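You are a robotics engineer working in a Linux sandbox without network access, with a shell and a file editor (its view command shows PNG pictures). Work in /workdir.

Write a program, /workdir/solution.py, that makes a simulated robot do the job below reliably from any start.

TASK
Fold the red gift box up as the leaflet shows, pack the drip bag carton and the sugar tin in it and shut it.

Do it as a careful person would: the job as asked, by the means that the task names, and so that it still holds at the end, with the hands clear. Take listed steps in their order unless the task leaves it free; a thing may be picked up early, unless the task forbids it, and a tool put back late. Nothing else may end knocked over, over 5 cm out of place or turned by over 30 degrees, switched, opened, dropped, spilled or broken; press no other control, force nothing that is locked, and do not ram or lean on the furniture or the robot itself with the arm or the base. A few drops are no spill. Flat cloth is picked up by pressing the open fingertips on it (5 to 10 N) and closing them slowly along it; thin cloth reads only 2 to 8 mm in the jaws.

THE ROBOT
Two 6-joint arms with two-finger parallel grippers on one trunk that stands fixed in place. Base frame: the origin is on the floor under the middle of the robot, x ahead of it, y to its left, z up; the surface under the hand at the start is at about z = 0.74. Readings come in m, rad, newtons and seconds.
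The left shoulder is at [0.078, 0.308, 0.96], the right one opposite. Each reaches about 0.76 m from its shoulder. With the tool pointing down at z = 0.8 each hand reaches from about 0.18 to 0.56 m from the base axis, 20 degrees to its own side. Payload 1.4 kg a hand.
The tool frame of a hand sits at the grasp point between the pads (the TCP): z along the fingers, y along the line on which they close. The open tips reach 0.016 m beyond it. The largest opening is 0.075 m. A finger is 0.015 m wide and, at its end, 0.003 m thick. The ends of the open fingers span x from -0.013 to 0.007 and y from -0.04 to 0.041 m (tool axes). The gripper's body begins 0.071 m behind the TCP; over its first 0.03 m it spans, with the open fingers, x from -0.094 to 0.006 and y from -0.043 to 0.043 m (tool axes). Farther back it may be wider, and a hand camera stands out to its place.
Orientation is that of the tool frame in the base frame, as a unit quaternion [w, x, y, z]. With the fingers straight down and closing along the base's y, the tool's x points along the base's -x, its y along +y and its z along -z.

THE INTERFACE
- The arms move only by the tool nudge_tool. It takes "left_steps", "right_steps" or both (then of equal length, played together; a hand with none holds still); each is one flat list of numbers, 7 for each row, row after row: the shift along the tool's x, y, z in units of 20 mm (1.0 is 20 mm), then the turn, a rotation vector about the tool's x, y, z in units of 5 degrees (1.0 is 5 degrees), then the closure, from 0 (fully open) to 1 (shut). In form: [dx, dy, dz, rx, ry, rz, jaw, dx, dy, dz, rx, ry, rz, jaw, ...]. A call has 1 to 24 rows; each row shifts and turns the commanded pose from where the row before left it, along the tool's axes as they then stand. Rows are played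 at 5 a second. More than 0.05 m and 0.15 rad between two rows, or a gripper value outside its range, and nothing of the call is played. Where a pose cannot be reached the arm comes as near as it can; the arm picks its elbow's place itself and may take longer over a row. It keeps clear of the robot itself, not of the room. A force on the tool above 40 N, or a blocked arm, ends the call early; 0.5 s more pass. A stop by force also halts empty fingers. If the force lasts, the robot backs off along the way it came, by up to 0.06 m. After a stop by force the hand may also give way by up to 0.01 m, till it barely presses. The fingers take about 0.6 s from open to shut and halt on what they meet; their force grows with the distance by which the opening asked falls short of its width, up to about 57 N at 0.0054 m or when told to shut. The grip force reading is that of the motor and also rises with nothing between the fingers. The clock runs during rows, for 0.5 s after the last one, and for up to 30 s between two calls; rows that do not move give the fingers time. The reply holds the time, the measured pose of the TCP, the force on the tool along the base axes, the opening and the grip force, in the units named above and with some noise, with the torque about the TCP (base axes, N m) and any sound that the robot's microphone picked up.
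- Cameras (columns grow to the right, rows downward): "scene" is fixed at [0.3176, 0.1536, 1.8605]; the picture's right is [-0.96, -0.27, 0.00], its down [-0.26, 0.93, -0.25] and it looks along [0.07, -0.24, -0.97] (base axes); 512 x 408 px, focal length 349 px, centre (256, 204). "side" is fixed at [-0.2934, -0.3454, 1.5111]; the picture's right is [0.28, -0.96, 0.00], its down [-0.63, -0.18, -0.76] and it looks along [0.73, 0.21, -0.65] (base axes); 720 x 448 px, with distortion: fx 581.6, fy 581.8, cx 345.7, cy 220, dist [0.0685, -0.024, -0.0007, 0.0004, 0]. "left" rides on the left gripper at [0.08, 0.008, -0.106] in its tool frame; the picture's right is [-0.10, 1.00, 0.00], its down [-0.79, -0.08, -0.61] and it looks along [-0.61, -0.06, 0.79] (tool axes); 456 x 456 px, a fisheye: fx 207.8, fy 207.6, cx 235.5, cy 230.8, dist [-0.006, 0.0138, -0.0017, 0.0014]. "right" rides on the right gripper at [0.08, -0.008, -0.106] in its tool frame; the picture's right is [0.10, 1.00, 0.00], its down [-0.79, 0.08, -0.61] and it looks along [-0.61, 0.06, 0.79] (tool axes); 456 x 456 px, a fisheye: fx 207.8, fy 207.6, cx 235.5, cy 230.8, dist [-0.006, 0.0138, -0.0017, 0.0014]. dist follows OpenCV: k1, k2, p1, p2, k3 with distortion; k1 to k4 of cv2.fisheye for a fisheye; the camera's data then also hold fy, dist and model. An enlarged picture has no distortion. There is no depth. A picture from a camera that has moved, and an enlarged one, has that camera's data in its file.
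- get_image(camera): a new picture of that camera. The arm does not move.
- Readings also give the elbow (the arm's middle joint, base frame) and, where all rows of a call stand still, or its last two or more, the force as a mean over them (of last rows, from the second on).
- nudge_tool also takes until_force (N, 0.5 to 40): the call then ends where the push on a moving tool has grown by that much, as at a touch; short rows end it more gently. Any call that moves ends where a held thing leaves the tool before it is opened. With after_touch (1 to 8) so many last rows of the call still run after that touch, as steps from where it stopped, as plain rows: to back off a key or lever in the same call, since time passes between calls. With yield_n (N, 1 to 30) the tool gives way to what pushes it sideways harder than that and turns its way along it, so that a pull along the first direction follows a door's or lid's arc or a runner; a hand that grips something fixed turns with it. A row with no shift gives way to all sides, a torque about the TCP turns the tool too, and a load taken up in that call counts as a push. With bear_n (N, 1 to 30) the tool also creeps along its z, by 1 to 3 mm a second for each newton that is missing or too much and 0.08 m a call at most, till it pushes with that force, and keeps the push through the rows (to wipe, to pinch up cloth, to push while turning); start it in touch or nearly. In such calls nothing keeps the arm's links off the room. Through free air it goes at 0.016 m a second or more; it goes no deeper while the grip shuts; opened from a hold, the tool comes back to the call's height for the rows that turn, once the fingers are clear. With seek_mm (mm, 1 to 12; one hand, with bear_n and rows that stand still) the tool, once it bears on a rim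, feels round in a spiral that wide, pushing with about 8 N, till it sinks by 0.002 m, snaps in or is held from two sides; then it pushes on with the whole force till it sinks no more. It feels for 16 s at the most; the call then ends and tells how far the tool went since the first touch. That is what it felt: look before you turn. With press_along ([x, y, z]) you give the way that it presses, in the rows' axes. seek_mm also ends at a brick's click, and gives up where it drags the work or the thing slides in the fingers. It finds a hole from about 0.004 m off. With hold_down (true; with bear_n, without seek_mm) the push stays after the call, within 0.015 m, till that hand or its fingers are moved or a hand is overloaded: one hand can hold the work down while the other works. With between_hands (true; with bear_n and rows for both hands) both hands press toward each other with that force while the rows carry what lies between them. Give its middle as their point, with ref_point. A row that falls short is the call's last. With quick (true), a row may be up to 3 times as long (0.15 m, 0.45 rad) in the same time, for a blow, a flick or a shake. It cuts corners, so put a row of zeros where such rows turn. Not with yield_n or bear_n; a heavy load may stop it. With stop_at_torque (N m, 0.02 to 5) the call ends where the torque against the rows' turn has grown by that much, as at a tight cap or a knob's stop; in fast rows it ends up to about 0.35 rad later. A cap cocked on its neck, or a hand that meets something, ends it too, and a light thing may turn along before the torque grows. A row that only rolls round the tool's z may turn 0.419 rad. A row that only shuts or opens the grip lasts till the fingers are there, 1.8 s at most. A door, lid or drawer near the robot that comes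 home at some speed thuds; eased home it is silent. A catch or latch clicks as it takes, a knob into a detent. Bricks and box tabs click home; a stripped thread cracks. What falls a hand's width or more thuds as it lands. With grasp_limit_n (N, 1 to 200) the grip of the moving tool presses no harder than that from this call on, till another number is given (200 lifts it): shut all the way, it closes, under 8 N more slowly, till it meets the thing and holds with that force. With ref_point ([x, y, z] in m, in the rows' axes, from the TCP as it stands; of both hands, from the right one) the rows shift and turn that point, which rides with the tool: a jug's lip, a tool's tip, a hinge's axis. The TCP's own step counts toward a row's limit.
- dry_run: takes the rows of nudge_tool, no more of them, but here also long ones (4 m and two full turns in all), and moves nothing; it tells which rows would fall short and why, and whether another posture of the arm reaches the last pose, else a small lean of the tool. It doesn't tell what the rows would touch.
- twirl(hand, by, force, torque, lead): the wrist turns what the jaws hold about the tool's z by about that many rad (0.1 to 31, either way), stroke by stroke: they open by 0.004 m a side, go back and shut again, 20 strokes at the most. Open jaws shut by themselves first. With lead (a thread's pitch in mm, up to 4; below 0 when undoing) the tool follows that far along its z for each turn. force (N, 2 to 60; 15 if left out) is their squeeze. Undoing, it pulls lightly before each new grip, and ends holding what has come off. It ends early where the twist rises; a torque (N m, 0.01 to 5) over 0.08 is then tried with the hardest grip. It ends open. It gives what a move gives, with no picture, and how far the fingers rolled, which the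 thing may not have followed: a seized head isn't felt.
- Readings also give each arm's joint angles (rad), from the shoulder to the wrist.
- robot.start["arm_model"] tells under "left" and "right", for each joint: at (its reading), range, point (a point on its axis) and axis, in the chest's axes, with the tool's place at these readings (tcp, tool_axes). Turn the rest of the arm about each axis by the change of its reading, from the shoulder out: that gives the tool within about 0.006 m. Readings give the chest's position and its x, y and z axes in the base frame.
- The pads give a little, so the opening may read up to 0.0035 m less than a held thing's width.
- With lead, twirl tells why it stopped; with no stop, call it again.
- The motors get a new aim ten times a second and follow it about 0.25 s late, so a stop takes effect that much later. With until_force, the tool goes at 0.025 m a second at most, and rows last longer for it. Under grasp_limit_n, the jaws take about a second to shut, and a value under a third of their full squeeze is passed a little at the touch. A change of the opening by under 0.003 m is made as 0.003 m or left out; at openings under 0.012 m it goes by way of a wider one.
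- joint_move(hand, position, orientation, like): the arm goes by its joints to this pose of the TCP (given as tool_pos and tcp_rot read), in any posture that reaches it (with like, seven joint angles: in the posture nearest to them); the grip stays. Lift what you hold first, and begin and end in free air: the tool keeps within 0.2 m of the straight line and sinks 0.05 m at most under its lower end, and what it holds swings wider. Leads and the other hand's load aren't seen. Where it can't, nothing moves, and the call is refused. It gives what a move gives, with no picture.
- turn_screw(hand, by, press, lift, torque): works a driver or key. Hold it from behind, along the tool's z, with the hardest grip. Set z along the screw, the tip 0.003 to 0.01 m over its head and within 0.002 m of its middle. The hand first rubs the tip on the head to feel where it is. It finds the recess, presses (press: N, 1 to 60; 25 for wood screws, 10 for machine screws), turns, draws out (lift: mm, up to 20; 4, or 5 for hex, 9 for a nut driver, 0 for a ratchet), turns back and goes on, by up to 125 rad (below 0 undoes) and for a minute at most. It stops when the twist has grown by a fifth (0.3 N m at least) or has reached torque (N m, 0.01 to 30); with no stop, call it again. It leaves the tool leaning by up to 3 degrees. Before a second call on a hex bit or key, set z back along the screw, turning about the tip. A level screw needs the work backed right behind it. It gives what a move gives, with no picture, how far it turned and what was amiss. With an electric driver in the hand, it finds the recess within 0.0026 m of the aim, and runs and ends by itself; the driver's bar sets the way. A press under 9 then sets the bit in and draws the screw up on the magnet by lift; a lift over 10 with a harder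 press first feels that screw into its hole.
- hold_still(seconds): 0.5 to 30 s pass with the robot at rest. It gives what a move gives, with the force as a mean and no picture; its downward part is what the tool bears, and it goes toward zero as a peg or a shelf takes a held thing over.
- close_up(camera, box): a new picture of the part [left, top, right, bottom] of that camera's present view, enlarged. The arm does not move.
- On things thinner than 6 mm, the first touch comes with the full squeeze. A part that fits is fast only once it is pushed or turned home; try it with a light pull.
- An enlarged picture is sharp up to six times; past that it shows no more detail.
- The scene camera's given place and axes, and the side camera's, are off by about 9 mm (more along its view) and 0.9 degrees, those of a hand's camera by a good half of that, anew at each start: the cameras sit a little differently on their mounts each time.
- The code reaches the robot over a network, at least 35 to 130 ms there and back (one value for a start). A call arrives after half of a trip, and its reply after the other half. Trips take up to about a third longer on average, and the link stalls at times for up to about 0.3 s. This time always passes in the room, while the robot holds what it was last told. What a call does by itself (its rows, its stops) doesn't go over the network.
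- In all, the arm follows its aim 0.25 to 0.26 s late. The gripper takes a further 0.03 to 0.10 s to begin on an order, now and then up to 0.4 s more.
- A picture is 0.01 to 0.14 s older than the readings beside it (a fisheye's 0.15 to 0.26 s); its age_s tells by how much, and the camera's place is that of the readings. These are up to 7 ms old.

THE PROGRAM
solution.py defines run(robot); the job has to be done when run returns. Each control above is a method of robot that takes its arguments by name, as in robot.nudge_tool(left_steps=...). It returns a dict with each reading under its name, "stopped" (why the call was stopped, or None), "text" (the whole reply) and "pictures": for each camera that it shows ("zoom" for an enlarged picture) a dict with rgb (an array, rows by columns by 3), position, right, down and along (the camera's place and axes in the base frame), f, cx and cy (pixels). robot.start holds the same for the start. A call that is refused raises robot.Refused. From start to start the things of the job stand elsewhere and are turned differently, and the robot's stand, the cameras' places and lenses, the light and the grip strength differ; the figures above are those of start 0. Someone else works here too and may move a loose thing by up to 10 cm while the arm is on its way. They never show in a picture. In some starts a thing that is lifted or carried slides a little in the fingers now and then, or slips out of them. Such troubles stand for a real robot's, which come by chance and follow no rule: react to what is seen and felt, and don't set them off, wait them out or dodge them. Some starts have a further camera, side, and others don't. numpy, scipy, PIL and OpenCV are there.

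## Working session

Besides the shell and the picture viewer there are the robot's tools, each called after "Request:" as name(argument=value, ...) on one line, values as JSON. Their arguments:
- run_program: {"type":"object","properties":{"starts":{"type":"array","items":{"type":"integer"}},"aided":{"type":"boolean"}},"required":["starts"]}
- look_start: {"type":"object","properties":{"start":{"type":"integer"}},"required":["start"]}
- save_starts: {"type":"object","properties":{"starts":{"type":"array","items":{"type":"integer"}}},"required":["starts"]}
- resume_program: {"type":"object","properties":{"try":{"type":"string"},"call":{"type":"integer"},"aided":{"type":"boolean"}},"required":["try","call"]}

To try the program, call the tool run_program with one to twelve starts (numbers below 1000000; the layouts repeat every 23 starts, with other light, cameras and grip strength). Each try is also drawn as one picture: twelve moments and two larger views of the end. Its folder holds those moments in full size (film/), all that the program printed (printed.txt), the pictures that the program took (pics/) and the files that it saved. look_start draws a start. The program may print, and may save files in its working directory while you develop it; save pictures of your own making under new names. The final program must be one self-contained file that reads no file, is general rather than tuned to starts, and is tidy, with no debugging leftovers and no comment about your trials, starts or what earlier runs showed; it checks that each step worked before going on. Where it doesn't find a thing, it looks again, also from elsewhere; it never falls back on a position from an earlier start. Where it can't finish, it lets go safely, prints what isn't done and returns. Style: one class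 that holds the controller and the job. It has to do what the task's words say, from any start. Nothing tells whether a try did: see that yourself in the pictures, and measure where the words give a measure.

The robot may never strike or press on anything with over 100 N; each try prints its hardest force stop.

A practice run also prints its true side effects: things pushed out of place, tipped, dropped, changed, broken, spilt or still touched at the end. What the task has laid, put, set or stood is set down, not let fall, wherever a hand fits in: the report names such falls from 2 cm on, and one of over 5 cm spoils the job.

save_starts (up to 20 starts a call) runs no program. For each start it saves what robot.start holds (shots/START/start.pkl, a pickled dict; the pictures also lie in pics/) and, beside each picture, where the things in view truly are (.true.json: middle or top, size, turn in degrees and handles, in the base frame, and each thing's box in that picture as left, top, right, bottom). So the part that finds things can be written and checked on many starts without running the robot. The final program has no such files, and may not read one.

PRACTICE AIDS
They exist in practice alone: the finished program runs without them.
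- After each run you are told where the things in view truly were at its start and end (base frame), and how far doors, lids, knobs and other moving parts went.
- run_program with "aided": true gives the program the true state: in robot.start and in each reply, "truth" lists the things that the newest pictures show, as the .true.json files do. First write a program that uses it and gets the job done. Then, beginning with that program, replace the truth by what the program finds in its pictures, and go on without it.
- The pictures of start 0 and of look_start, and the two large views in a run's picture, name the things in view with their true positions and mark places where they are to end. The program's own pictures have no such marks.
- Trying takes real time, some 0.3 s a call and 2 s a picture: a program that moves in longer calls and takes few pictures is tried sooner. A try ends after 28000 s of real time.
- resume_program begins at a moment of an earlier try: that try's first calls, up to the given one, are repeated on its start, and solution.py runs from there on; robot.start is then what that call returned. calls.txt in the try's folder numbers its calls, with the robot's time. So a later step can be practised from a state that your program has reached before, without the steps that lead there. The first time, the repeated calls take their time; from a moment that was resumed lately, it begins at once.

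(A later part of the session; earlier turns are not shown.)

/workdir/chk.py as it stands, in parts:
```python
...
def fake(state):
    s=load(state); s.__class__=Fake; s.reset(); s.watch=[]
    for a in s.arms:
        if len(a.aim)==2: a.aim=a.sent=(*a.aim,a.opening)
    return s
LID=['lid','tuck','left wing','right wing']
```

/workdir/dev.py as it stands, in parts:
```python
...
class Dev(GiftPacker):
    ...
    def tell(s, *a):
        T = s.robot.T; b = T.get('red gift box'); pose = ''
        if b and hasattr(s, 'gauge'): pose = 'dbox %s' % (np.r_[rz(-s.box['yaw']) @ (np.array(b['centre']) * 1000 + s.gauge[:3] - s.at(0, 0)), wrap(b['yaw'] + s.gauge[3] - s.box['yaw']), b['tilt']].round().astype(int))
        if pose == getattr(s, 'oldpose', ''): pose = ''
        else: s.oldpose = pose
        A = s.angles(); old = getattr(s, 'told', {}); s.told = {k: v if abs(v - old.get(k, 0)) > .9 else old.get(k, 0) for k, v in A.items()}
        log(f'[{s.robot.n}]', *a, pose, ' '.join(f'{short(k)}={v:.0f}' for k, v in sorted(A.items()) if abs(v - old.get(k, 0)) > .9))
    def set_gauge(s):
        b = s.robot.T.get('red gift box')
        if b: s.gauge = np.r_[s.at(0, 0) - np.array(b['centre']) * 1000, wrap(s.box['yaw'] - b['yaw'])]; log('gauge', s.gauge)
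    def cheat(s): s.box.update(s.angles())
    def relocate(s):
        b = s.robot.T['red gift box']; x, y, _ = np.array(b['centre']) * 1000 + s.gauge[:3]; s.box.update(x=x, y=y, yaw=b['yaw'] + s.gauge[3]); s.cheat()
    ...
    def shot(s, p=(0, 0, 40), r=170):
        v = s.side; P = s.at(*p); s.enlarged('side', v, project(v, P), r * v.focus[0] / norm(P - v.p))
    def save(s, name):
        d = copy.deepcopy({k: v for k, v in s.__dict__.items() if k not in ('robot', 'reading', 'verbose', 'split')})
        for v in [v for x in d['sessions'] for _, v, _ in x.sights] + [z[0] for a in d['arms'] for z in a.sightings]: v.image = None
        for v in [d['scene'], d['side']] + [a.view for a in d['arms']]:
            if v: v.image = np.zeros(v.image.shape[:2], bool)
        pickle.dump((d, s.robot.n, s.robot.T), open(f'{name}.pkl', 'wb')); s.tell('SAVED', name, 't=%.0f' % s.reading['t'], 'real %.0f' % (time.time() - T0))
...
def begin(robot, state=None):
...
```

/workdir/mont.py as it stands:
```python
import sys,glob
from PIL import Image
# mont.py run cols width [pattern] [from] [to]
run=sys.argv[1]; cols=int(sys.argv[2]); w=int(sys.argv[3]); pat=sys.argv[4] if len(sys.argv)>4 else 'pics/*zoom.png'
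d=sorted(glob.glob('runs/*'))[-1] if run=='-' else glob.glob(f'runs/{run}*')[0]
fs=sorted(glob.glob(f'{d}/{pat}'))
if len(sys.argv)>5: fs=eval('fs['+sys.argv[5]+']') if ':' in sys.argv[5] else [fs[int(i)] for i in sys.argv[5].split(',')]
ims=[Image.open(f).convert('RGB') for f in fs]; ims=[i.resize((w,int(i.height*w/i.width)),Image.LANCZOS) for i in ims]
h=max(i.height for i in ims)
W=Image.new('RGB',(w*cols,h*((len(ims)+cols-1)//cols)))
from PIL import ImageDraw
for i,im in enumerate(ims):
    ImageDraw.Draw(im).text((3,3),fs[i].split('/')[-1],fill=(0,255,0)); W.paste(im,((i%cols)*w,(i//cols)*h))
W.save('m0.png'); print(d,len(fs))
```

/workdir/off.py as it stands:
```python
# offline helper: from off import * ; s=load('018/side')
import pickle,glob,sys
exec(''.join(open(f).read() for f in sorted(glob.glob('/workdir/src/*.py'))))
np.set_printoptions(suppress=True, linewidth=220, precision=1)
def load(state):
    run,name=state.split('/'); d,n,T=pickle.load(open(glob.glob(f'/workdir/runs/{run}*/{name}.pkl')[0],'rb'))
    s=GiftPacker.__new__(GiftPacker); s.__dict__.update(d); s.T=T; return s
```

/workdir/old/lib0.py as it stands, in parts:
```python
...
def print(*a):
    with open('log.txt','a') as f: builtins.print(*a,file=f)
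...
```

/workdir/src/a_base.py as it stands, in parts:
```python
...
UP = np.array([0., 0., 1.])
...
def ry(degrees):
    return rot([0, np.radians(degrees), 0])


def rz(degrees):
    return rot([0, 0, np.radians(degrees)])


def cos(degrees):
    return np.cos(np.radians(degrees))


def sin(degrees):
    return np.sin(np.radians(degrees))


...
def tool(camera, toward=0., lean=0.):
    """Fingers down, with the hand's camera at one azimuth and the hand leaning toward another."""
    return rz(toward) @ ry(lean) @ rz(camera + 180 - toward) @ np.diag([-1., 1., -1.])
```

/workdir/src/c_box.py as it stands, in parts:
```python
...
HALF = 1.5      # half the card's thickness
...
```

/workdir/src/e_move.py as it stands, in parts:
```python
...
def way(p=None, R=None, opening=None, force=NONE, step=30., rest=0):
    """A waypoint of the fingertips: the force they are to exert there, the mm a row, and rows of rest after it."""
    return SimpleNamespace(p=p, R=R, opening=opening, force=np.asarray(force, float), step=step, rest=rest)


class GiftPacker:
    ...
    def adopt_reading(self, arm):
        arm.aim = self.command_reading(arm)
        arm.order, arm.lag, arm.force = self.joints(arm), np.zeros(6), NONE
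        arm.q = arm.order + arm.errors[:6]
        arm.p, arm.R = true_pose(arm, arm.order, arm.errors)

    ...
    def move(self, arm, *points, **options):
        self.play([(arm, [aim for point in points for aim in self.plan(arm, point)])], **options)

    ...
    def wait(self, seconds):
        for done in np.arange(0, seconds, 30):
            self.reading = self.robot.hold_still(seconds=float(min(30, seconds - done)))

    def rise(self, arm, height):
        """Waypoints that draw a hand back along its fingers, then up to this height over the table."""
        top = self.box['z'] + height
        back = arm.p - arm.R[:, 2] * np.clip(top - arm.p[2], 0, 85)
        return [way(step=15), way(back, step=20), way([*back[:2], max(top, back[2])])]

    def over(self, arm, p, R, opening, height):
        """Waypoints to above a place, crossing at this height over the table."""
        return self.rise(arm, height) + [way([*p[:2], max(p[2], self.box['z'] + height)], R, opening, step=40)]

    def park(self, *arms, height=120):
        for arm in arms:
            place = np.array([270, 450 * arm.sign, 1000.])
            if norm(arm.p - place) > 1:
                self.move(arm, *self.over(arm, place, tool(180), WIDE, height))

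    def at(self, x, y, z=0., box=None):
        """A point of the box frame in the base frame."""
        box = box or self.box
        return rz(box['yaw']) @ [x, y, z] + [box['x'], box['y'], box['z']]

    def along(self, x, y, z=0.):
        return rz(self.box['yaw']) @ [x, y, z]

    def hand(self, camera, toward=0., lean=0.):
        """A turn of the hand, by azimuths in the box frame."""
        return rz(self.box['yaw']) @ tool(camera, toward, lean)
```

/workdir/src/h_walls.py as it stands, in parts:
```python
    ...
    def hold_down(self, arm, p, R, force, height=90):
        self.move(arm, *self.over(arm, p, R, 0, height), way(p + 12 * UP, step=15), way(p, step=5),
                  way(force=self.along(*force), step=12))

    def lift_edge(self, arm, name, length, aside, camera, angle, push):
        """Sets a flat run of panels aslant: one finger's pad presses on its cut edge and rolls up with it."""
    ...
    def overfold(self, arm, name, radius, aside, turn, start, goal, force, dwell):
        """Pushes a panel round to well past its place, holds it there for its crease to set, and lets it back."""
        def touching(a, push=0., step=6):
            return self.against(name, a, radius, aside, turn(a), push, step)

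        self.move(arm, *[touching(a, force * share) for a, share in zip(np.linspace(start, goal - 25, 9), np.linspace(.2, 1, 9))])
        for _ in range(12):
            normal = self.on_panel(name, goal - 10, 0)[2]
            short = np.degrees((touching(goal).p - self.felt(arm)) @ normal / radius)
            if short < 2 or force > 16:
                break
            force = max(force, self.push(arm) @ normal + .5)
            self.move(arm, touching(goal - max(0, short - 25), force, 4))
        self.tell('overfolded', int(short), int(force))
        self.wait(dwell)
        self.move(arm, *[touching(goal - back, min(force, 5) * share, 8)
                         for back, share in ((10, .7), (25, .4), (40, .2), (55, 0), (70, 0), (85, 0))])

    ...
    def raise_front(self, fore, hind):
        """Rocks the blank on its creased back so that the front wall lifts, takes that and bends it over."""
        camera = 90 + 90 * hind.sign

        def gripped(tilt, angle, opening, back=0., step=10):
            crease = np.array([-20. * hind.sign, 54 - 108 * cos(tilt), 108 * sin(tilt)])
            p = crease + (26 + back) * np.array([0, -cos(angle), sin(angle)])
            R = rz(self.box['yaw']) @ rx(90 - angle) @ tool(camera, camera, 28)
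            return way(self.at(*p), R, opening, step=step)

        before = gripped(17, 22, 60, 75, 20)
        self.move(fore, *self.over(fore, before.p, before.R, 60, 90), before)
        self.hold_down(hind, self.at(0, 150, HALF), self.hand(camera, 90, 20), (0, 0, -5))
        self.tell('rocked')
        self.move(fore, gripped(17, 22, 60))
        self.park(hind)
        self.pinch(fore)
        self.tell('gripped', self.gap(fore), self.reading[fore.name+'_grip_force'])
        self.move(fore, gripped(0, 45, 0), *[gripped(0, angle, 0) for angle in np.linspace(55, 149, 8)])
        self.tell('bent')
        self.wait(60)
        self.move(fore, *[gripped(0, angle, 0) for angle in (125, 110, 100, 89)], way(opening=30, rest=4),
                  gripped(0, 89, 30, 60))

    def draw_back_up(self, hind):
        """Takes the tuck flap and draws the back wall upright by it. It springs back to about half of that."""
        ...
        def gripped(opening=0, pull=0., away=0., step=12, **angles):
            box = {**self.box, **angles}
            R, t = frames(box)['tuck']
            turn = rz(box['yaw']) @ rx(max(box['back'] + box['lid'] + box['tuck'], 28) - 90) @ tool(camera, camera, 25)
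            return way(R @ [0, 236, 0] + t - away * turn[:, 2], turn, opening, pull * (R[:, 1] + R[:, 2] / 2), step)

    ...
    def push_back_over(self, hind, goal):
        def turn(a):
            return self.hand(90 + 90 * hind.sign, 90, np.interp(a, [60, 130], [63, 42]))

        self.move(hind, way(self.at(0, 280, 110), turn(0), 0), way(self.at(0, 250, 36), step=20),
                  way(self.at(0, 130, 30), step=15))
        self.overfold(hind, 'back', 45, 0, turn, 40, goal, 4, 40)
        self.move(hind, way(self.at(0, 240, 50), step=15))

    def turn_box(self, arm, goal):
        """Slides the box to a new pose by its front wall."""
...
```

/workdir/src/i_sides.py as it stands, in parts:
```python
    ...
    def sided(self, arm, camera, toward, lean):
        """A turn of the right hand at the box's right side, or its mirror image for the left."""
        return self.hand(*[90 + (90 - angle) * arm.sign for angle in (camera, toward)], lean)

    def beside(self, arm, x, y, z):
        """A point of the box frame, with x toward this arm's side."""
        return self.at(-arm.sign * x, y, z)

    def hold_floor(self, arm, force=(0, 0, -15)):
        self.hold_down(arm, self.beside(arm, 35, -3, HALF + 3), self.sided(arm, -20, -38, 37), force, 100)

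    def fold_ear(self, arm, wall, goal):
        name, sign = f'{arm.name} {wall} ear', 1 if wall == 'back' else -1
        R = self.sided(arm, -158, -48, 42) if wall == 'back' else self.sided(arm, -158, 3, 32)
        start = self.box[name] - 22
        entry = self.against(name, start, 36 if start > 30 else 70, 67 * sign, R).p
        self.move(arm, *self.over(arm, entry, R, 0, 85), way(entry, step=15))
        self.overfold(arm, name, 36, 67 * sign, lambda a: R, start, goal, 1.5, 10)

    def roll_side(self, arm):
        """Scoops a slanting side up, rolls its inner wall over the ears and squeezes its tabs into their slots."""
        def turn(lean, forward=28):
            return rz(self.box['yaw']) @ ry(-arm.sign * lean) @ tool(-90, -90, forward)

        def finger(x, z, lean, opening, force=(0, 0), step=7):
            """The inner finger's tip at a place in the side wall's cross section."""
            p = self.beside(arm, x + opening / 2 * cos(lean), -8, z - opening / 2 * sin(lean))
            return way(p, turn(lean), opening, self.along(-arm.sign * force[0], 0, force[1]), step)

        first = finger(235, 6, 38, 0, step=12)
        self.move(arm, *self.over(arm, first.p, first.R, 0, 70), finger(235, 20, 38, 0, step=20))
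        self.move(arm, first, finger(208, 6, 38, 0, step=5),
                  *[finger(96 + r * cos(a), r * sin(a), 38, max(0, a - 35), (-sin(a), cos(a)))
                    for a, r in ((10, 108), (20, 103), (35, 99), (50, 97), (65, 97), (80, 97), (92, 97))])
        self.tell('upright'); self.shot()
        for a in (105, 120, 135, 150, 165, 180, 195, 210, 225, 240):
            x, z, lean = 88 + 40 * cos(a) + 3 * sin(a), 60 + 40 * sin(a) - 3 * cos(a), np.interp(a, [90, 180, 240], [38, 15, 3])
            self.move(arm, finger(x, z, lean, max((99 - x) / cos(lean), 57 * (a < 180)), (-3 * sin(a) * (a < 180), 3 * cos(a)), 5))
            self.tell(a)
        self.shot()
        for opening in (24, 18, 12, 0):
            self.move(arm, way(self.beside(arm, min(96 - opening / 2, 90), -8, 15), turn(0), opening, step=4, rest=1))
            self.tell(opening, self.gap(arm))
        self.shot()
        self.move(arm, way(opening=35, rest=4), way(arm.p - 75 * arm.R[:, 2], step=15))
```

```bash
cd /workdir && ./L && python mont.py - 3 500
```

```text
[141] start dbox [0 0 0 0 0] 
[142] held front=76
[146] gripped 2.5 dbox [0 0 0 1 0] LW=1 lid=14 tuck=13
[148] up dbox [0 0 0 0 0] back=87 lid=16 tuck=-4
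[150] drawn back=45 lid=10 tuck=0
[151] SAVED drawn t=422 real 63 
 IK MISS 152 (4, 'left', [454.0, 232.0, 858.0], [-0.2, 1.11, 1.02, 1.49, 0.54, -0.53])
[152] l [0 130 30] e[-2 0 0] F[0 0 0] o0 
[153] l [0 33 40] e[1 3 -1] F[0 -4 -2] o0 back=113 lid=7
[154] l [0 19 29] e[1 8 4] F[1 -6 -6] o0 back=128 lid=-12 tuck=-1
[155] l [0 18 27] e[2 7 4] F[1 -8 -10] o0 back=133 lid=-19
[156] l [0 18 27] e[1 5 3] F[1 -10 -13] o0 back=135 lid=-22 tuck=-0
[157] l [0 18 27] e[1 3 2] F[1 -11 -15] o0 back=137 LBE=-4 lid=-26 RBE=-4
[157] overfolded 5 16 
[160] l [0 80 37] e[0 1 -2] F[0 0 0] o0 dbox [0 -1 0 1 0] back=78 front=75 LBE=-1 lid=-13 RBE=-1
[161] l [0 240 50] e[0 1 -1] F[0 0 0] o0 
[161] pushed 
[162] SAVED pushed t=486 real 146 
 IK MISS 164 (14, 'left', [456.0, 254.0, 868.0], [-0.25, 1.07, 1.04, 1.49, 0.56, -0.53])
[165] parked dbox [0 -1 0 0 0] 
[165] SAVED back t=499 real 159 dbox [0 0 0 0 0] 
[168] gripped dbox [0 -1 0 1 0] back=75 front=90
[169] turned dbox [-34 46 0 -84 0] back=73
[170] done dbox [-1 0 0 1 0] front=82
[171] SAVED turned t=518 real 177 
runs/041_start1 3
```

View /workdir/m0.png

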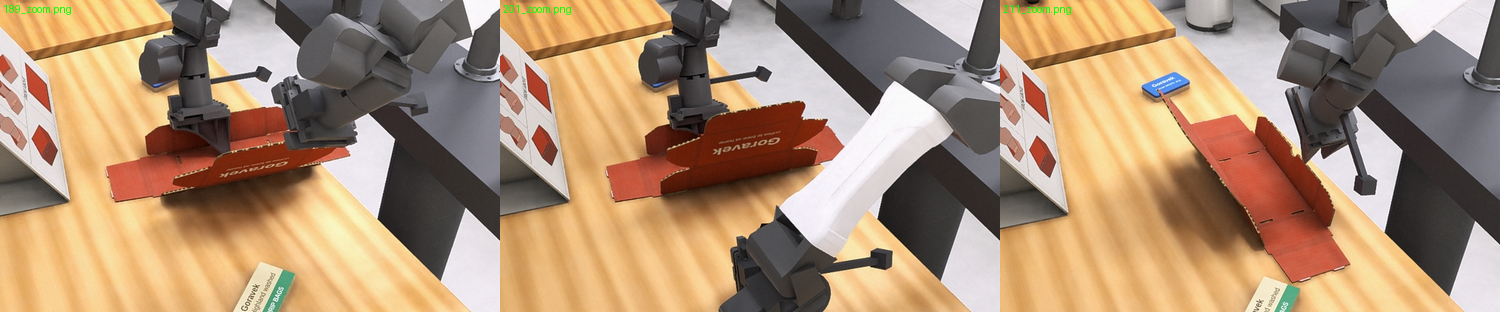

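```bash
cd /workdir && ./mk - <<'E'
def main(robot):
    s=begin(robot,'041/turned'); L,F=s.left,s.right
    s.relocate(); s.tell('start')
    s.hold_floor(L); s.tell('held'); s.cheat()
    s.fold_ear(F,'front',155); s.tell('ear'); s.cheat()
    s.fold_ear(F,'back',155); s.tell('ear'); s.cheat(); s.move(F,*s.rise(F,90)); s.relocate(); s.shot((60,0,30),200); s.save('ears')
    s.lift_edge(F,'right outer',123,-40,-90,28,7); s.tell('lifted'); s.cheat(); s.save('lifted')
    s.verbose=True
    s.roll_side(F); s.save('rolled')
E
```

```text
(no output)
```

Request:
resume_program(try="041_start1", call=171, aided=true)

```text
start 1: the program ran to its end; ended at 649 s after 50 calls; force stops 0; side effects: gift box is still touched; gift box right inner is still touched; picture: runs/042_start1/film.png
truly, at the start (base frame, m): red gift box middle [0.446, -0.007, 0.747], turned -59.0 degrees; drip bag carton middle [0.507, 0.315, 0.754], turned -146.0 degrees; red gift box inside top [0.45, -0.005, 0.748], turned -59.0 degrees; sugar tin middle [0.461, -0.354, 0.754], turned -160.0 degrees; red gift box left inner wall middle [0.348, 0.154, 0.747], turned to 0.0 degrees (shut 90.0, open 0.0); red gift box left wall top middle [0.365, 0.127, 0.747], turned to 0.0 degrees (shut 90.0, open 0.0)
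truly, at the end (base frame, m): red gift box middle [0.405, 0.003, 0.747], turned -89.0 degrees; drip bag carton middle [0.507, 0.26, 0.754], turned -136.0 degrees; red gift box inside top [0.409, 0.003, 0.748], turned -89.0 degrees; sugar tin middle [0.461, -0.354, 0.754], turned -160.0 degrees; red gift box right inner wall middle [0.407, -0.095, 0.813], turned to 69.4 degrees (shut 90.0, open 0.0); red gift box right front ear middle [0.368, -0.088, 0.78], turned to 87.7 degrees (shut 90.0, open 0.0); red gift box front wall middle [0.343, 0.002, 0.775], turned to 74.1 degrees (shut 90.0, open 0.0); red gift box right wall top middle [0.407, -0.122, 0.8], turned to 32.5 degrees (shut 90.0, open 0.0); red gift box left outer wall middle [0.404, 0.126, 0.747], turned to 0.1 degrees (shut 90.0, open 0.0); red gift box left front ear middle [0.342, 0.116, 0.774], turned to -1.1 degrees (shut 90.0, open 0.0); red gift box right outer wall middle [0.407, -0.106, 0.772], turned to 57.2 degrees (shut 90.0, open 0.0); red gift box back wall middle [0.472, 0.004, 0.774], turned to 65.8 degrees (shut 90.0, open 0.0); red gift box left back ear middle [0.47, 0.118, 0.772], turned to -1.2 degrees (shut 90.0, open 0.0); red gift box right back ear middle [0.451, -0.088, 0.782], turned to 84.7 degrees (shut 90.0, open 0.0); red gift box left wall top middle [0.403, 0.159, 0.747], turned to -0.0 degrees (shut 90.0, open 0.0); red gift box left inner wall middle [0.403, 0.191, 0.747], turned to -0.0 degrees (shut 90.0, open 0.0)
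truly, parts that move: red gift box left inner wall turns from 90 (shut) to 0 (open) degrees: 0 at the start, 0 to 0 on the way, -0 at the end; red gift box left wall top turns from 90 (shut) to 0 (open) degrees: 0 at the start, 0 to 0 on the way, -0 at the end; red gift box front wall turns from 90 (shut) to 0 (open) degrees: 81.6 at the start, 73.5 to 90.3 on the way, 74.1 at the end; red gift box left front ear turns from 90 (shut) to 0 (open) degrees: -1.2 at the start, -1.2 to -1.1 on the way, -1.1 at the end; red gift box left outer wall turns from 90 (shut) to 0 (open) degrees: 0.2 at the start, 0 to 0.2 on the way, 0.1 at the end; red gift box right front ear turns from 90 (shut) to 0 (open) degrees: -1.2 at the start, -1.2 to 159.2 on the way, 87.7 at the end; red gift box back wall turns from 90 (shut) to 0 (open) degrees: -0 at the start, -0 to 137.9 on the way, 65.8 at the end; red gift box left back ear turns from 90 (shut) to 0 (open) degrees: 0.5 at the start, -6.3 to 0.5 on the way, -1.2 at the end
```

```bash
cd /workdir && ./L && python mont.py - 2 700
```

```text
[171] start dbox [0 0 0 0 0] 
[172] held 
[178] overfolded -7 1 front=74 RFE=159
[180] ear RFE=95
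[184] overfolded -6 2 back=66 RBE=158
[186] ear RBE=94
[188] SAVED ears t=584 real 259 
[199] lifted RI=9 RT=7
[199] SAVED lifted t=615 real 291 
[201] r [235 -8 20] e[1 -2 -2] F[0 0 -1] o0 
[203] r [115 -8 79] e[-3 4 4] F[0 -1 1] o57 RI=18 RO=80 RT=18
[203] upright 
[205] r [104 -8 83] e[-9 -1 4] F[0 -1 1] o57 RI=16 RO=90 RT=16
[205] 105 
[206] r [95 -8 82] e[-7 -1 4] F[-1 0 -2] o57 RBE=96 RFE=99 RI=18 RO=93 RT=19
[206] 120 
[207] r [87 -8 78] e[-7 -1 3] F[0 0 -1] o57 RBE=101 RFE=106 RI=23 RO=95 RT=23
[207] 135 
[208] r [81 -8 72] e[-7 -1 2] F[0 0 -3] o57 RBE=102 RI=27 RT=32
[208] 150 
[209] r [77 -8 64] e[-8 -2 1] F[0 0 -2] o57 RBE=104 RT=46
[209] 165 
[210] r [74 -8 56] e[-3 -1 0] F[1 0 -2] o54 RFE=104 RI=30 RO=92 RT=60
[210] 180 
[211] r [74 -8 47] e[-3 -2 -1] F[0 0 -2] o51 RBE=102 RFE=101 RI=49 RT=58
[211] 195 
[212] r [75 -8 39] e[-5 0 0] F[1 0 -2] o48 RBE=100 RFE=100 RI=65 RT=53
[212] 210 
[213] r [78 -8 32] e[-5 1 3] F[0 1 -3] o41 RBE=97 RFE=98 RI=82 RO=92 RT=48
[213] 225 
[214] r [82 -8 26] e[-7 0 7] F[0 2 -5] o33 RBE=94 RFE=94 RI=96 RT=43
[214] 240 
[216] r [84 -8 15] e[-6 0 17] F[-1 6 -10] o28 RBE=90 RFE=90 RI=108 RO=89 RT=39
[216] 24 27.5 
[217] r [87 -8 15] e[-7 2 18] F[-1 5 -10] o26 RI=111 RT=37
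[217] 18 26.200000000000003 
[218] r [90 -8 15] e[-9 2 18] F[-1 5 -10] o25 RI=114 RT=36
[218] 12 25.2 
[219] r [90 -8 15] e[-8 2 18] F[-1 5 -10] o24 
[219] 0 24.1 
[221] r [90 -43 81] e[2 0 -1] F[0 0 1] o35 RBE=85 RFE=88 RI=69 RO=57 RT=32
[221] SAVED rolled t=649 real 334 
runs/042_start1 5
```

View /workdir/m0.png

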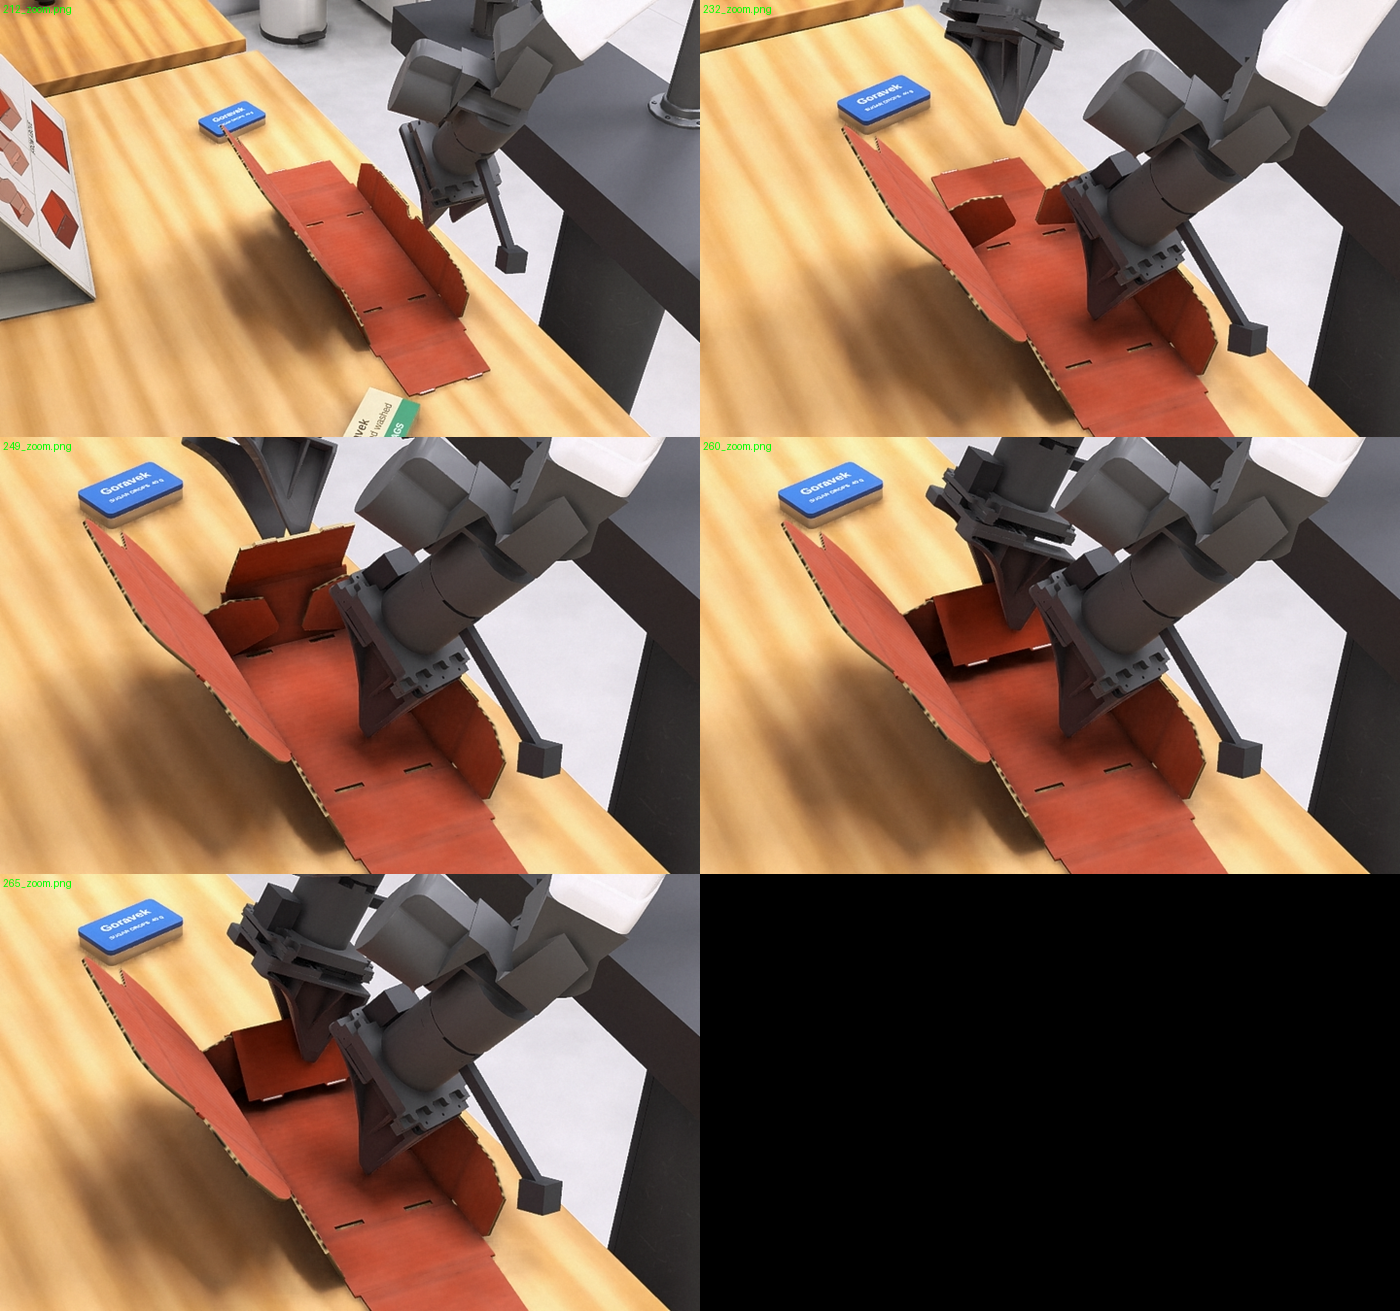

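```bash
cd /workdir && python - <<'E'
import re
p='src/h_walls.py'; t=open(p).read()
t=t.replace("if short < 2 or force > 16:","if short < 2 or force > 21:")
t=t.replace("self.overfold(hind, 'back', 45, 0, turn, 40, goal, 4, 40)","self.overfold(hind, 'back', 53, 0, turn, 40, goal, 4, 60)")
t=t.replace("way(self.at(0, 280, 110), turn(0), 0), way(self.at(0, 250, 36), step=20)","way(self.at(0, 290, 90), turn(0), 0), way(self.at(0, 250, 36), step=20)")
open(p,'w').write(t)
E
./mk - <<'E'
def main(robot):
    s=begin(robot,'018/side'); L,F=s.left,s.right
    s.wait(.5)
    for a in s.arms: s.adopt_reading(a)
    if not hasattr(s,'gauge'): s.set_gauge()
    s.hold_down(F,s.at(0,100,HALF),s.hand(180,-90,40),(0,3,-24))
    s.lift_edge(L,'lid',156.6,0,180,28,9); s.tell('lid'); s.cheat()
    s.raise_front(F,L); s.tell('front'); s.relocate(); s.save('front')
    s.hold_down(F,s.at(0,-12,HALF),s.hand(180,-90,28),(0,0,-22)); s.tell('held')
    s.draw_back_up(L); s.tell('drawn'); s.cheat(); s.save('drawn')
    s.verbose=True
    s.push_back_over(L,153); s.verbose=False; s.tell('pushed'); s.shot((0,80,60),260); s.save('pushed')
    s.park(L); s.park(F); s.tell('parked'); s.relocate(); s.save('back')
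    s.turn_box(L,dict(x=400,y=0,yaw=-90)); s.tell('done'); s.shot((0,30,60),260); s.save('turned')
E
```

```text
(no output)
```

Request:
resume_program(try="018_start1", call=113, aided=true)

```text
start 1: the program ran to its end; ended at 535 s after 57 calls; force stops 0; side effects: none; picture: runs/043_start1/film.png
truly, at the start (base frame, m): red gift box middle [0.446, -0.007, 0.747], turned -59.0 degrees; drip bag carton middle [0.507, 0.315, 0.754], turned -146.0 degrees; red gift box inside top [0.45, -0.005, 0.748], turned -59.0 degrees; sugar tin middle [0.461, -0.354, 0.754], turned -160.0 degrees; red gift box left inner wall middle [0.348, 0.154, 0.747], turned to 0.0 degrees (shut 90.0, open 0.0); red gift box left wall top middle [0.365, 0.127, 0.747], turned to 0.0 degrees (shut 90.0, open 0.0)
truly, at the end (base frame, m): red gift box middle [0.407, 0.002, 0.747], turned -90.0 degrees; drip bag carton middle [0.502, 0.268, 0.754], turned -131.0 degrees; red gift box inside top [0.411, 0.002, 0.748], turned -90.0 degrees; sugar tin middle [0.461, -0.354, 0.754], turned -160.0 degrees; red gift box left front ear middle [0.348, 0.115, 0.774], turned to -1.1 degrees (shut 90.0, open 0.0); red gift box front wall middle [0.349, 0.001, 0.776], turned to 83.3 degrees (shut 90.0, open 0.0); red gift box left outer wall middle [0.406, 0.125, 0.747], turned to 0.1 degrees (shut 90.0, open 0.0); red gift box left wall top middle [0.405, 0.158, 0.747], turned to -0.0 degrees (shut 90.0, open 0.0); red gift box left lid wing middle [0.495, 0.106, 0.848], turned to 1.2 degrees (shut 90.0, open 0.0); red gift box left back ear middle [0.478, 0.11, 0.774], turned to -43.2 degrees (shut 90.0, open 0.0); red gift box back wall middle [0.463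, 0.002, 0.776], turned to 86.3 degrees (shut 90.0, open 0.0); red gift box left inner wall middle [0.405, 0.19, 0.747], turned to -0.0 degrees (shut 90.0, open 0.0); red gift box lid middle [0.496, 0.003, 0.848], turned to -32.8 degrees (shut 90.0, open 0.0); red gift box right front ear middle [0.35, -0.112, 0.774], turned to -1.1 degrees (shut 90.0, open 0.0); red gift box tuck flap middle [0.543, 0.003, 0.91], turned to -1.3 degrees (shut 90.0, open 0.0); red gift box right lid wing middle [0.497, -0.101, 0.848], turned to 0.0 degrees (shut 90.0, open 0.0)
truly, parts that move: red gift box left inner wall turns from 90 (shut) to 0 (open) degrees: 0 at the start, 0 to 0 on the way, -0 at the end; red gift box left wall top turns from 90 (shut) to 0 (open) degrees: 0 at the start, 0 to 0 on the way, -0 at the end; red gift box tuck flap turns from 90 (shut) to 0 (open) degrees: 0 at the start, -4.2 to 12.7 on the way, -1.3 at the end; red gift box left lid wing turns from 90 (shut) to 0 (open) degrees: 0 at the start, 0 to 1.3 on the way, 1.2 at the end; red gift box left front ear turns from 90 (shut) to 0 (open) degrees: 0 at the start, -6.7 to 0 on the way, -1.1 at the end; red gift box front wall turns from 90 (shut) to 0 (open) degrees: -0 at the start, -0 to 139.7 on the way, 83.3 at the end; red gift box back wall turns from 90 (shut) to 0 (open) degrees: -0 at the start, -0.4 to 160.1 on the way, 86.3 at the end; red gift box lid turns from 90 (shut) to 0 (open) degrees: 0 at the start, -59.7 to 23.8 on the way, -32.8 at the end
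```

```bash
cd /workdir && ./L && python mont.py - 2 600
```

```text
[130] lid dbox [0 0 0 0 0] lid=7
[132] rocked dbox [0 1 13 0 7] 
[135] gripped 2.3 54.3 dbox [0 10 21 0 13] back=4 front=9
 IK MISS 137 (16, 'right', [405.0, -77.0, 762.0], [0.9, 1.39, 0.77, 1.53, 2.51, 0.94])
[137] bent dbox [3 5 4 4 3] front=140 LFE=-4 lid=10 RFE=-4 RO=-1
 IK MISS 140 (4, 'right', [405.0, -78.0, 763.0], [0.88, 1.37, 0.77, 1.53, 2.48, 0.96])
[140] front dbox [3 -2 0 0 0] back=-0 front=83 LFE=-1 RFE=-1 RO=0
[140] SAVED front t=369 real 168 dbox [0 0 0 0 0] 
[141] held front=72
[145] gripped 2.3 LW=1 lid=14 tuck=13
[147] up dbox [1 1 0 0 0] back=88 lid=16 tuck=-4
[149] drawn back=45 lid=11 tuck=-0
[149] SAVED drawn t=418 real 232 
 IK MISS 150 (3, 'left', [455.0, 240.0, 838.0], [-0.21, 1.17, 0.99, 1.49, 0.55, -0.56])
[150] l [0 130 30] e[0 -2 1] F[1 0 0] o0 
[151] l [0 23 43] e[-1 1 4] F[1 -5 -4] o0 back=124 lid=-4
[152] l [0 9 29] e[-2 7 10] F[1 -7 -9] o0 back=135 lid=-19
[153] l [0 8 26] e[-1 5 10] F[2 -9 -14] o0 back=140 LBE=-9 lid=-28 RBE=-9
[154] l [0 8 26] e[-2 1 6] F[1 -10 -18] o0 back=145 LBE=-23 lid=-37 RBE=-23
[155] l [0 8 26] e[-2 -2 4] F[1 -10 -19] o0 back=149 LBE=-33 lid=-43 RBE=-33
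[156] l [0 8 26] e[-1 -3 1] F[1 -9 -20] o0 back=153 LBE=-50 lid=-50 RBE=-50
[156] overfolded -1 21 
[159] l [0 77 48] e[-1 0 -3] F[0 1 0] o0 back=92 LBE=-43 lid=-33 RBE=-43
[160] l [0 240 50] e[0 -1 -1] F[0 1 0] o0 
[160] pushed 
[161] SAVED pushed t=503 real 338 
 IK MISS 163 (9, 'left', [456.0, 251.0, 868.0], [-0.23, 1.07, 1.03, 1.49, 0.59, -0.51])
[164] parked dbox [0 -1 0 -1 0] 
[164] SAVED back t=516 real 351 dbox [0 0 0 0 0] 
[167] gripped dbox [0 -2 0 0 0] back=89 front=90
[168] turned dbox [-33 47 0 -83 0] back=86
[169] done dbox [0 2 0 0 0] front=83
[170] SAVED turned t=535 real 371 
runs/043_start1 3
```

```bash
cd /workdir && ls runs | tr '\n' ' '; cat runs/043_start1/calls.txt | tail -5 | cut -c1-200
```

```text
003_start1 004_start1 005_start0 006_start9 007_start9 008_start9 009_start9 010_start16 011_start16 012_start16 013_start16 014_start16 015_start16 016_start16 017_start1 017_start11 017_start21 018_start1 019_start1 020_start1 021_start1 022_start1 023_start1 024_start1 025_start1 026_start1 027_start1 028_start1 029_start1 030_start1 031_start1 032_start1 033_start1 034_start1 035_start1 036_start1 037_start1 038_start1 039_start1 040_start1 041_start1 042_start1 043_start1 166 524.0 s nudge_tool
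167 527.7 s nudge_tool
168 531.9 s nudge_tool
169 535.1 s nudge_tool
170 535.2 s close_up
```

View /workdir/m0.png

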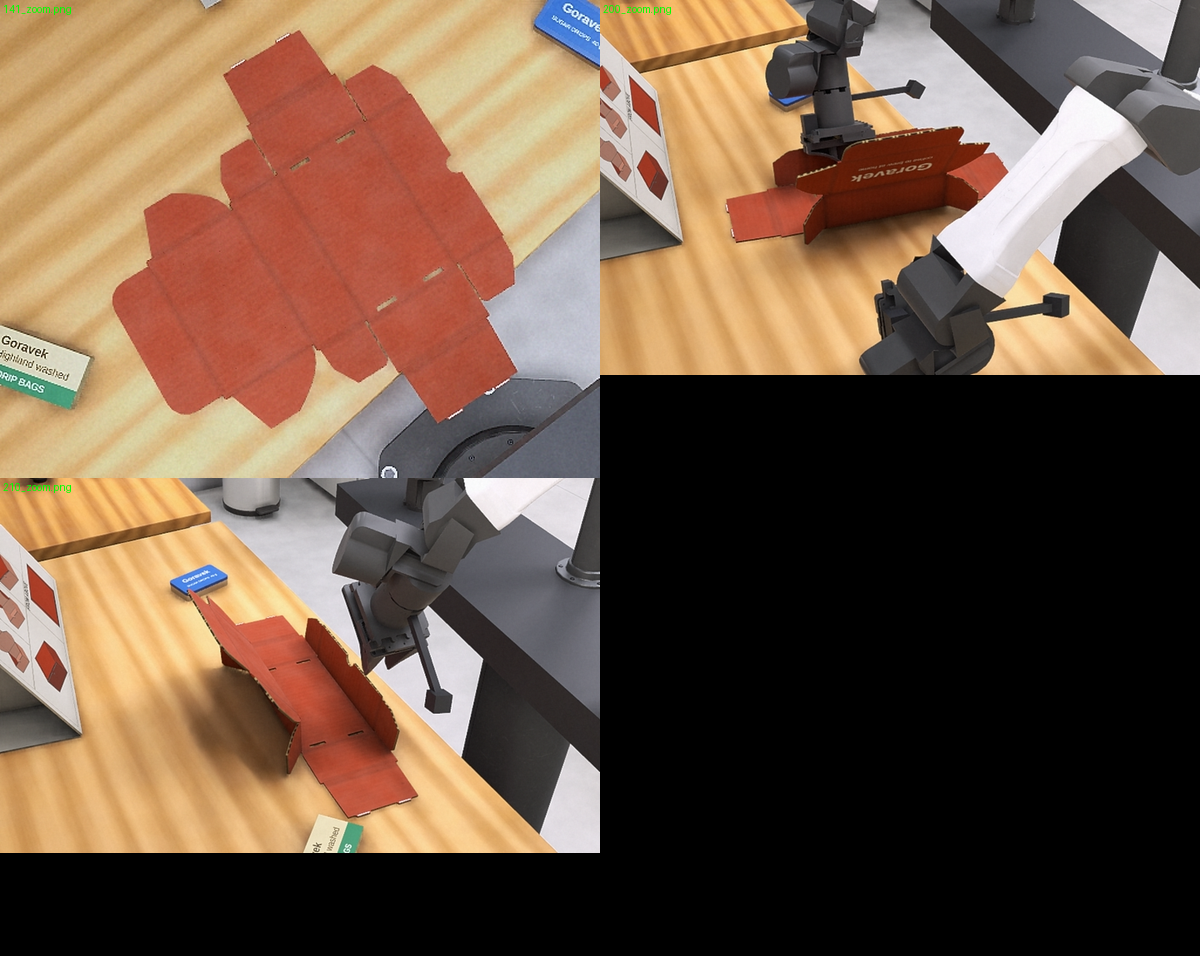

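```bash
cd /workdir && python - <<'E'
p='src/h_walls.py'; t=open(p).read()
t=t.replace("force > 21:","force > 13:").replace("np.linspace(55, 149, 8)","np.linspace(55, 141, 8)").replace("(125, 110, 100, 89)","(120, 105, 92, 82)").replace("gripped(0, 89, 30, 60)","gripped(0, 82, 30, 60)")
open(p,'w').write(t)
p='src/i_sides.py'; t=open(p).read()
t=t[:t.index("    def roll_side")]+'''    def rake_ears(self, arm):
        """Holds front and back wall upright: a finger on each of two ears draws them together and down."""
        R = self.sided(arm, -170, -8, 40)
        top = self.beside(arm, 75, 0, 63)
        self.move(arm, *self.over(arm, top, R, 64, 110), way(top + 10 * UP), way(top, step=5))
        self.move(arm, way(force=-4 * UP, step=5),
                  *[way(top - 14 * share * UP, None, 64 - 42 * share, -(4 + 4 * share) * UP)
                    for share in np.linspace(0, 1, 11)], way(force=-12 * UP, step=5))

    def across_side(self, arm, x, z, lean, opening, force=(0, 0), step=7):
        """A waypoint that puts the inner finger's tip at a place in the side wall's cross section."""
        R = rz(self.box['yaw']) @ ry(-arm.sign * lean) @ tool(-90, -90, 28)
        p = self.beside(arm, x + opening / 2 * cos(lean), -8, z - opening / 2 * sin(lean))
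        return way(p, R, opening, self.along(-arm.sign * force[0], 0, force[1]), step)

    def under_side(self, arm, *angles):
        radii = np.interp(angles, [10, 20, 35, 50], [108, 103, 99, 97])
        return [self.across_side(arm, 96 + r * cos(a), r * sin(a), 38, max(0, a - 35), (-sin(a), cos(a)))
                for a, r in zip(angles, radii)]

    def raise_side(self, arm):
        """Scoops a slanting side up. It springs back half way."""
        above = self.across_side(arm, 235, 20, 38, 0, step=20)
        self.move(arm, *self.over(arm, above.p, above.R, 0, 70), above)
        self.move(arm, self.across_side(arm, 235, 6, 38, 0, step=12), self.across_side(arm, 208, 6, 38, 0, step=5),
                  *self.under_side(arm, 10, 20, 35, 50, 65, 80, 92, 100, 80, 60, 45))

    def roll_side(self, arm):
        """Rolls a side's inner wall over the ears and squeezes its tabs into their slots."""
        self.move(arm, *self.under_side(arm, 65, 80, 92))
        self.tell('upright'); self.shot()
        for a in (105, 120, 135, 150, 165, 180, 195, 210, 225, 240):
            x, z = 88 + 32 * cos(a) + 3 * sin(a), 60 + 32 * sin(a) - 3 * cos(a)
            lean, push = np.interp(a, [90, 180, 240], [38, 15, 3]), np.interp(a, [90, 180], [1, 3])
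            self.move(arm, self.across_side(arm, x, z, lean, max((99 - x) / cos(lean), 50 * (a < 180)),
                                            (-push * sin(a) * (a < 180), push * cos(a)), 5))
        self.shot()
        for opening in (22, 17, 12, 0):
            self.move(arm, self.across_side(arm, min(96 - opening, 90), 26, 0, opening, step=4), way(rest=2))
        self.shot()
        self.move(arm, way(opening=35, rest=4), way(arm.p - 75 * arm.R[:, 2], step=15))
'''
open(p,'w').write(t)
E
cat > t.py <<'E'
from chk import *
s=fake('042/lifted'); L,F=s.left,s.right; s.watch=LID+['front','back']
s.box.update({'front':74,'back':66,'lid':-13})
s.move(F,*s.rise(F,120)); s.move(L,*s.rise(L,120),way(s.beside(L,200,0,120))); s.tell('away')
s.hold_floor(F); s.tell('hold')
s.fold_ear(L,'front',155); s.tell('e1'); s.fold_ear(L,'back',155); s.tell('e2')
s.move(L,*s.rise(L,120),way(s.beside(L,150,0,120)));s.move(F,*s.rise(F,120),way(s.beside(F,200,0,120))); s.tell('away')
s.hold_floor(L); s.tell('hold'); s.raise_side(F); s.tell('raise')
s.rake_ears(L); s.tell('rake'); print(L.q); s.box.update(front=93,back=93); s.move(L,way(L.p+9*UP)); s.tell('rake90')
s.roll_side(F); s.tell('roll')
E
python t.py
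```

```text
overfolded | l hands 13 cam/plate[-59, 42, 20]
e2 | l hands 22 cam/plate[-66, 35, 23]
[0.2 0.6 2.1 0.1 0.9 1.7]
```

```bash
cd /workdir && ./mk - <<'E'
def main(robot):
    s=begin(robot,'042/lifted'); L,F=s.left,s.right
    s.move(F,*s.rise(F,120)); s.move(L,*s.rise(L,120),way(s.beside(L,200,0,120)))
    s.hold_floor(F); s.relocate()
    s.fold_ear(L,'front',152); s.tell('ear'); s.cheat()
    s.fold_ear(L,'back',152); s.tell('ear'); s.cheat()
    s.move(L,*s.rise(L,120),way(s.beside(L,150,0,120)));s.move(F,*s.rise(F,120),way(s.beside(F,200,0,120)))
    s.hold_floor(L); s.relocate(); s.save('ears')
    s.raise_side(F); s.tell('raised'); s.save('raised')
    s.verbose=True
    s.rake_ears(L); s.shot((-30,0,40),170); s.save('raked')
    s.roll_side(F); s.save('rolled')
E
```

```text
(no output)
```

Request:
resume_program(try="042_start1", call=199, aided=true)

```text
start 1: the program ran to its end; ended at 758 s after 48 calls; force stops 0; side effects: gift box left front ear is still touched; gift box left back ear is still touched; picture: runs/044_start1/film.png
truly, at the start (base frame, m): red gift box middle [0.446, -0.007, 0.747], turned -59.0 degrees; drip bag carton middle [0.507, 0.315, 0.754], turned -146.0 degrees; red gift box inside top [0.45, -0.005, 0.748], turned -59.0 degrees; sugar tin middle [0.461, -0.354, 0.754], turned -160.0 degrees; red gift box left inner wall middle [0.348, 0.154, 0.747], turned to 0.0 degrees (shut 90.0, open 0.0); red gift box left wall top middle [0.365, 0.127, 0.747], turned to 0.0 degrees (shut 90.0, open 0.0)
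truly, at the end (base frame, m): red gift box middle [0.4, 0.007, 0.747], turned -88.0 degrees; drip bag carton middle [0.507, 0.26, 0.754], turned -136.0 degrees; red gift box inside top [0.404, 0.007, 0.748], turned -88.0 degrees; sugar tin middle [0.461, -0.354, 0.754], turned -160.0 degrees; red gift box left back ear middle [0.427, 0.096, 0.774], turned to 94.1 degrees (shut 90.0, open 0.0); red gift box left front ear middle [0.363, 0.094, 0.778], turned to 95.0 degrees (shut 90.0, open 0.0); red gift box right inner wall middle [0.402, -0.096, 0.812], turned to 56.8 degrees (shut 90.0, open 0.0); red gift box left outer wall middle [0.396, 0.13, 0.747], turned to 0.1 degrees (shut 90.0, open 0.0); red gift box right front ear middle [0.368, -0.085, 0.778], turned to 86.5 degrees (shut 90.0, open 0.0); red gift box right wall top middle [0.403, -0.122, 0.796], turned to 45.4 degrees (shut 90.0, open 0.0); red gift box left lid wing middle [0.459, 0.113, 0.858], turned to 1.0 degrees (shut 90.0, open 0.0); red gift box left wall top middle [0.395, 0.163, 0.747], turned to -0.0 degrees (shut 90.0, open 0.0); red gift box right outer wall middle [0.403, -0.105, 0.77], turned to 51.4 degrees (shut 90.0, open 0.0); red gift box back wall middle [0.453, 0.009, 0.776], turned to 91.5 degrees (shut 90.0, open 0.0); red gift box front wall middle [0.342, 0.006, 0.776], turned to 82.6 degrees (shut 90.0, open 0.0); red gift box right back ear middle [0.432, -0.082, 0.774], turned to 89.5 degrees (shut 90.0, open 0.0)
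truly, parts that move: red gift box left inner wall turns from 90 (shut) to 0 (open) degrees: 0 at the start, 0 to 0 on the way, -0 at the end; red gift box left wall top turns from 90 (shut) to 0 (open) degrees: 0 at the start, 0 to 0 on the way, -0 at the end; red gift box left front ear turns from 90 (shut) to 0 (open) degrees: -1.2 at the start, -1.2 to 159.2 on the way, 95 at the end; red gift box front wall turns from 90 (shut) to 0 (open) degrees: 81.6 at the start, 72.2 to 82.6 on the way, 82.6 at the end; red gift box left outer wall turns from 90 (shut) to 0 (open) degrees: 0.1 at the start, 0.1 to 0.1 on the way, 0.1 at the end; red gift box left back ear turns from 90 (shut) to 0 (open) degrees: -1.3 at the start, -1.3 to 151.3 on the way, 94.1 at the end; red gift box left lid wing turns from 90 (shut) to 0 (open) degrees: 1.1 at the start, 1 to 1.1 on the way, 1 at the end; red gift box back wall turns from 90 (shut) to 0 (open) degrees: 72.7 at the start, 65.9 to 91.6 on the way, 91.5 at the end
```

```bash
cd /workdir && ./L && python mont.py - 2 700 'pics/*zoom.png' 1:
```

```text
[208] overfolded -7 1 front=72 LFE=159
[210] ear LFE=95
[214] overfolded -2 1 LBE=151
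[216] ear LBE=90
[220] SAVED ears t=702 real 217 
[224] raised RI=11 RO=42 RT=10
[224] SAVED raised t=719 real 239 
[226] l [-75 0 63] e[0 2 4] F[1 0 -1] o65 dbox [0 0 0 -1 0] LFE=93
[227] l [-75 0 49] e[-2 -3 -1] F[0 0 -12] o22 dbox [-4 -6 0 1 0] back=92 front=83 LBE=93 LFE=94 RO=40
[228] SAVED raked t=734 real 259 
[229] r [115 -8 79] e[-2 2 2] F[0 -1 0] o57 RI=12 RO=83 RT=12
[229] upright 
[231] r [103 -8 78] e[-3 0 0] F[0 -1 1] o49 RO=90
[232] r [96 -8 77] e[-1 0 0] F[-1 0 -1] o49 RI=17 RT=18
[233] r [90 -8 74] e[-1 0 0] F[-1 0 -2] o49 RI=23 RT=27
[234] r [85 -8 69] e[0 0 0] F[-1 1 -3] o49 RT=39
[235] r [82 -8 63] e[0 0 0] F[-1 0 -2] o49 RT=56
[236] r [77 -8 57] e[1 0 -1] F[0 0 -3] o46 RI=28 RT=66
[237] r [78 -8 50] e[1 0 2] F[-1 1 -5] o43 RI=37 RT=71
[238] r [79 -8 43] e[-3 0 4] F[0 1 -4] o40 RI=45 RT=73
[239] r [81 -8 38] e[-8 1 4] F[1 1 -3] o36 RI=53 RO=89 RT=74
[240] r [84 -8 33] e[-8 2 6] F[0 1 -3] o30 RFE=92 RI=64 RT=75
[242] r [85 -8 26] e[-6 3 6] F[0 1 -3] o22 RBE=92 RFE=89 RI=75 RT=82
[243] r [88 -8 26] e[-5 4 6] F[0 0 -2] o16 RFE=90 RI=85
[244] r [90 -8 26] e[-7 4 7] F[1 1 -2] o14 RI=92 RT=77
[245] r [90 -8 26] e[-5 3 6] F[1 1 -2] o9 RBE=90 RFE=90 RI=111 RT=69
[247] r [90 -43 92] e[3 -2 -2] F[0 -1 1] o35 RFE=86 RI=57 RO=51 RT=45
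[247] SAVED rolled t=758 real 297 
runs/044_start1 3
```

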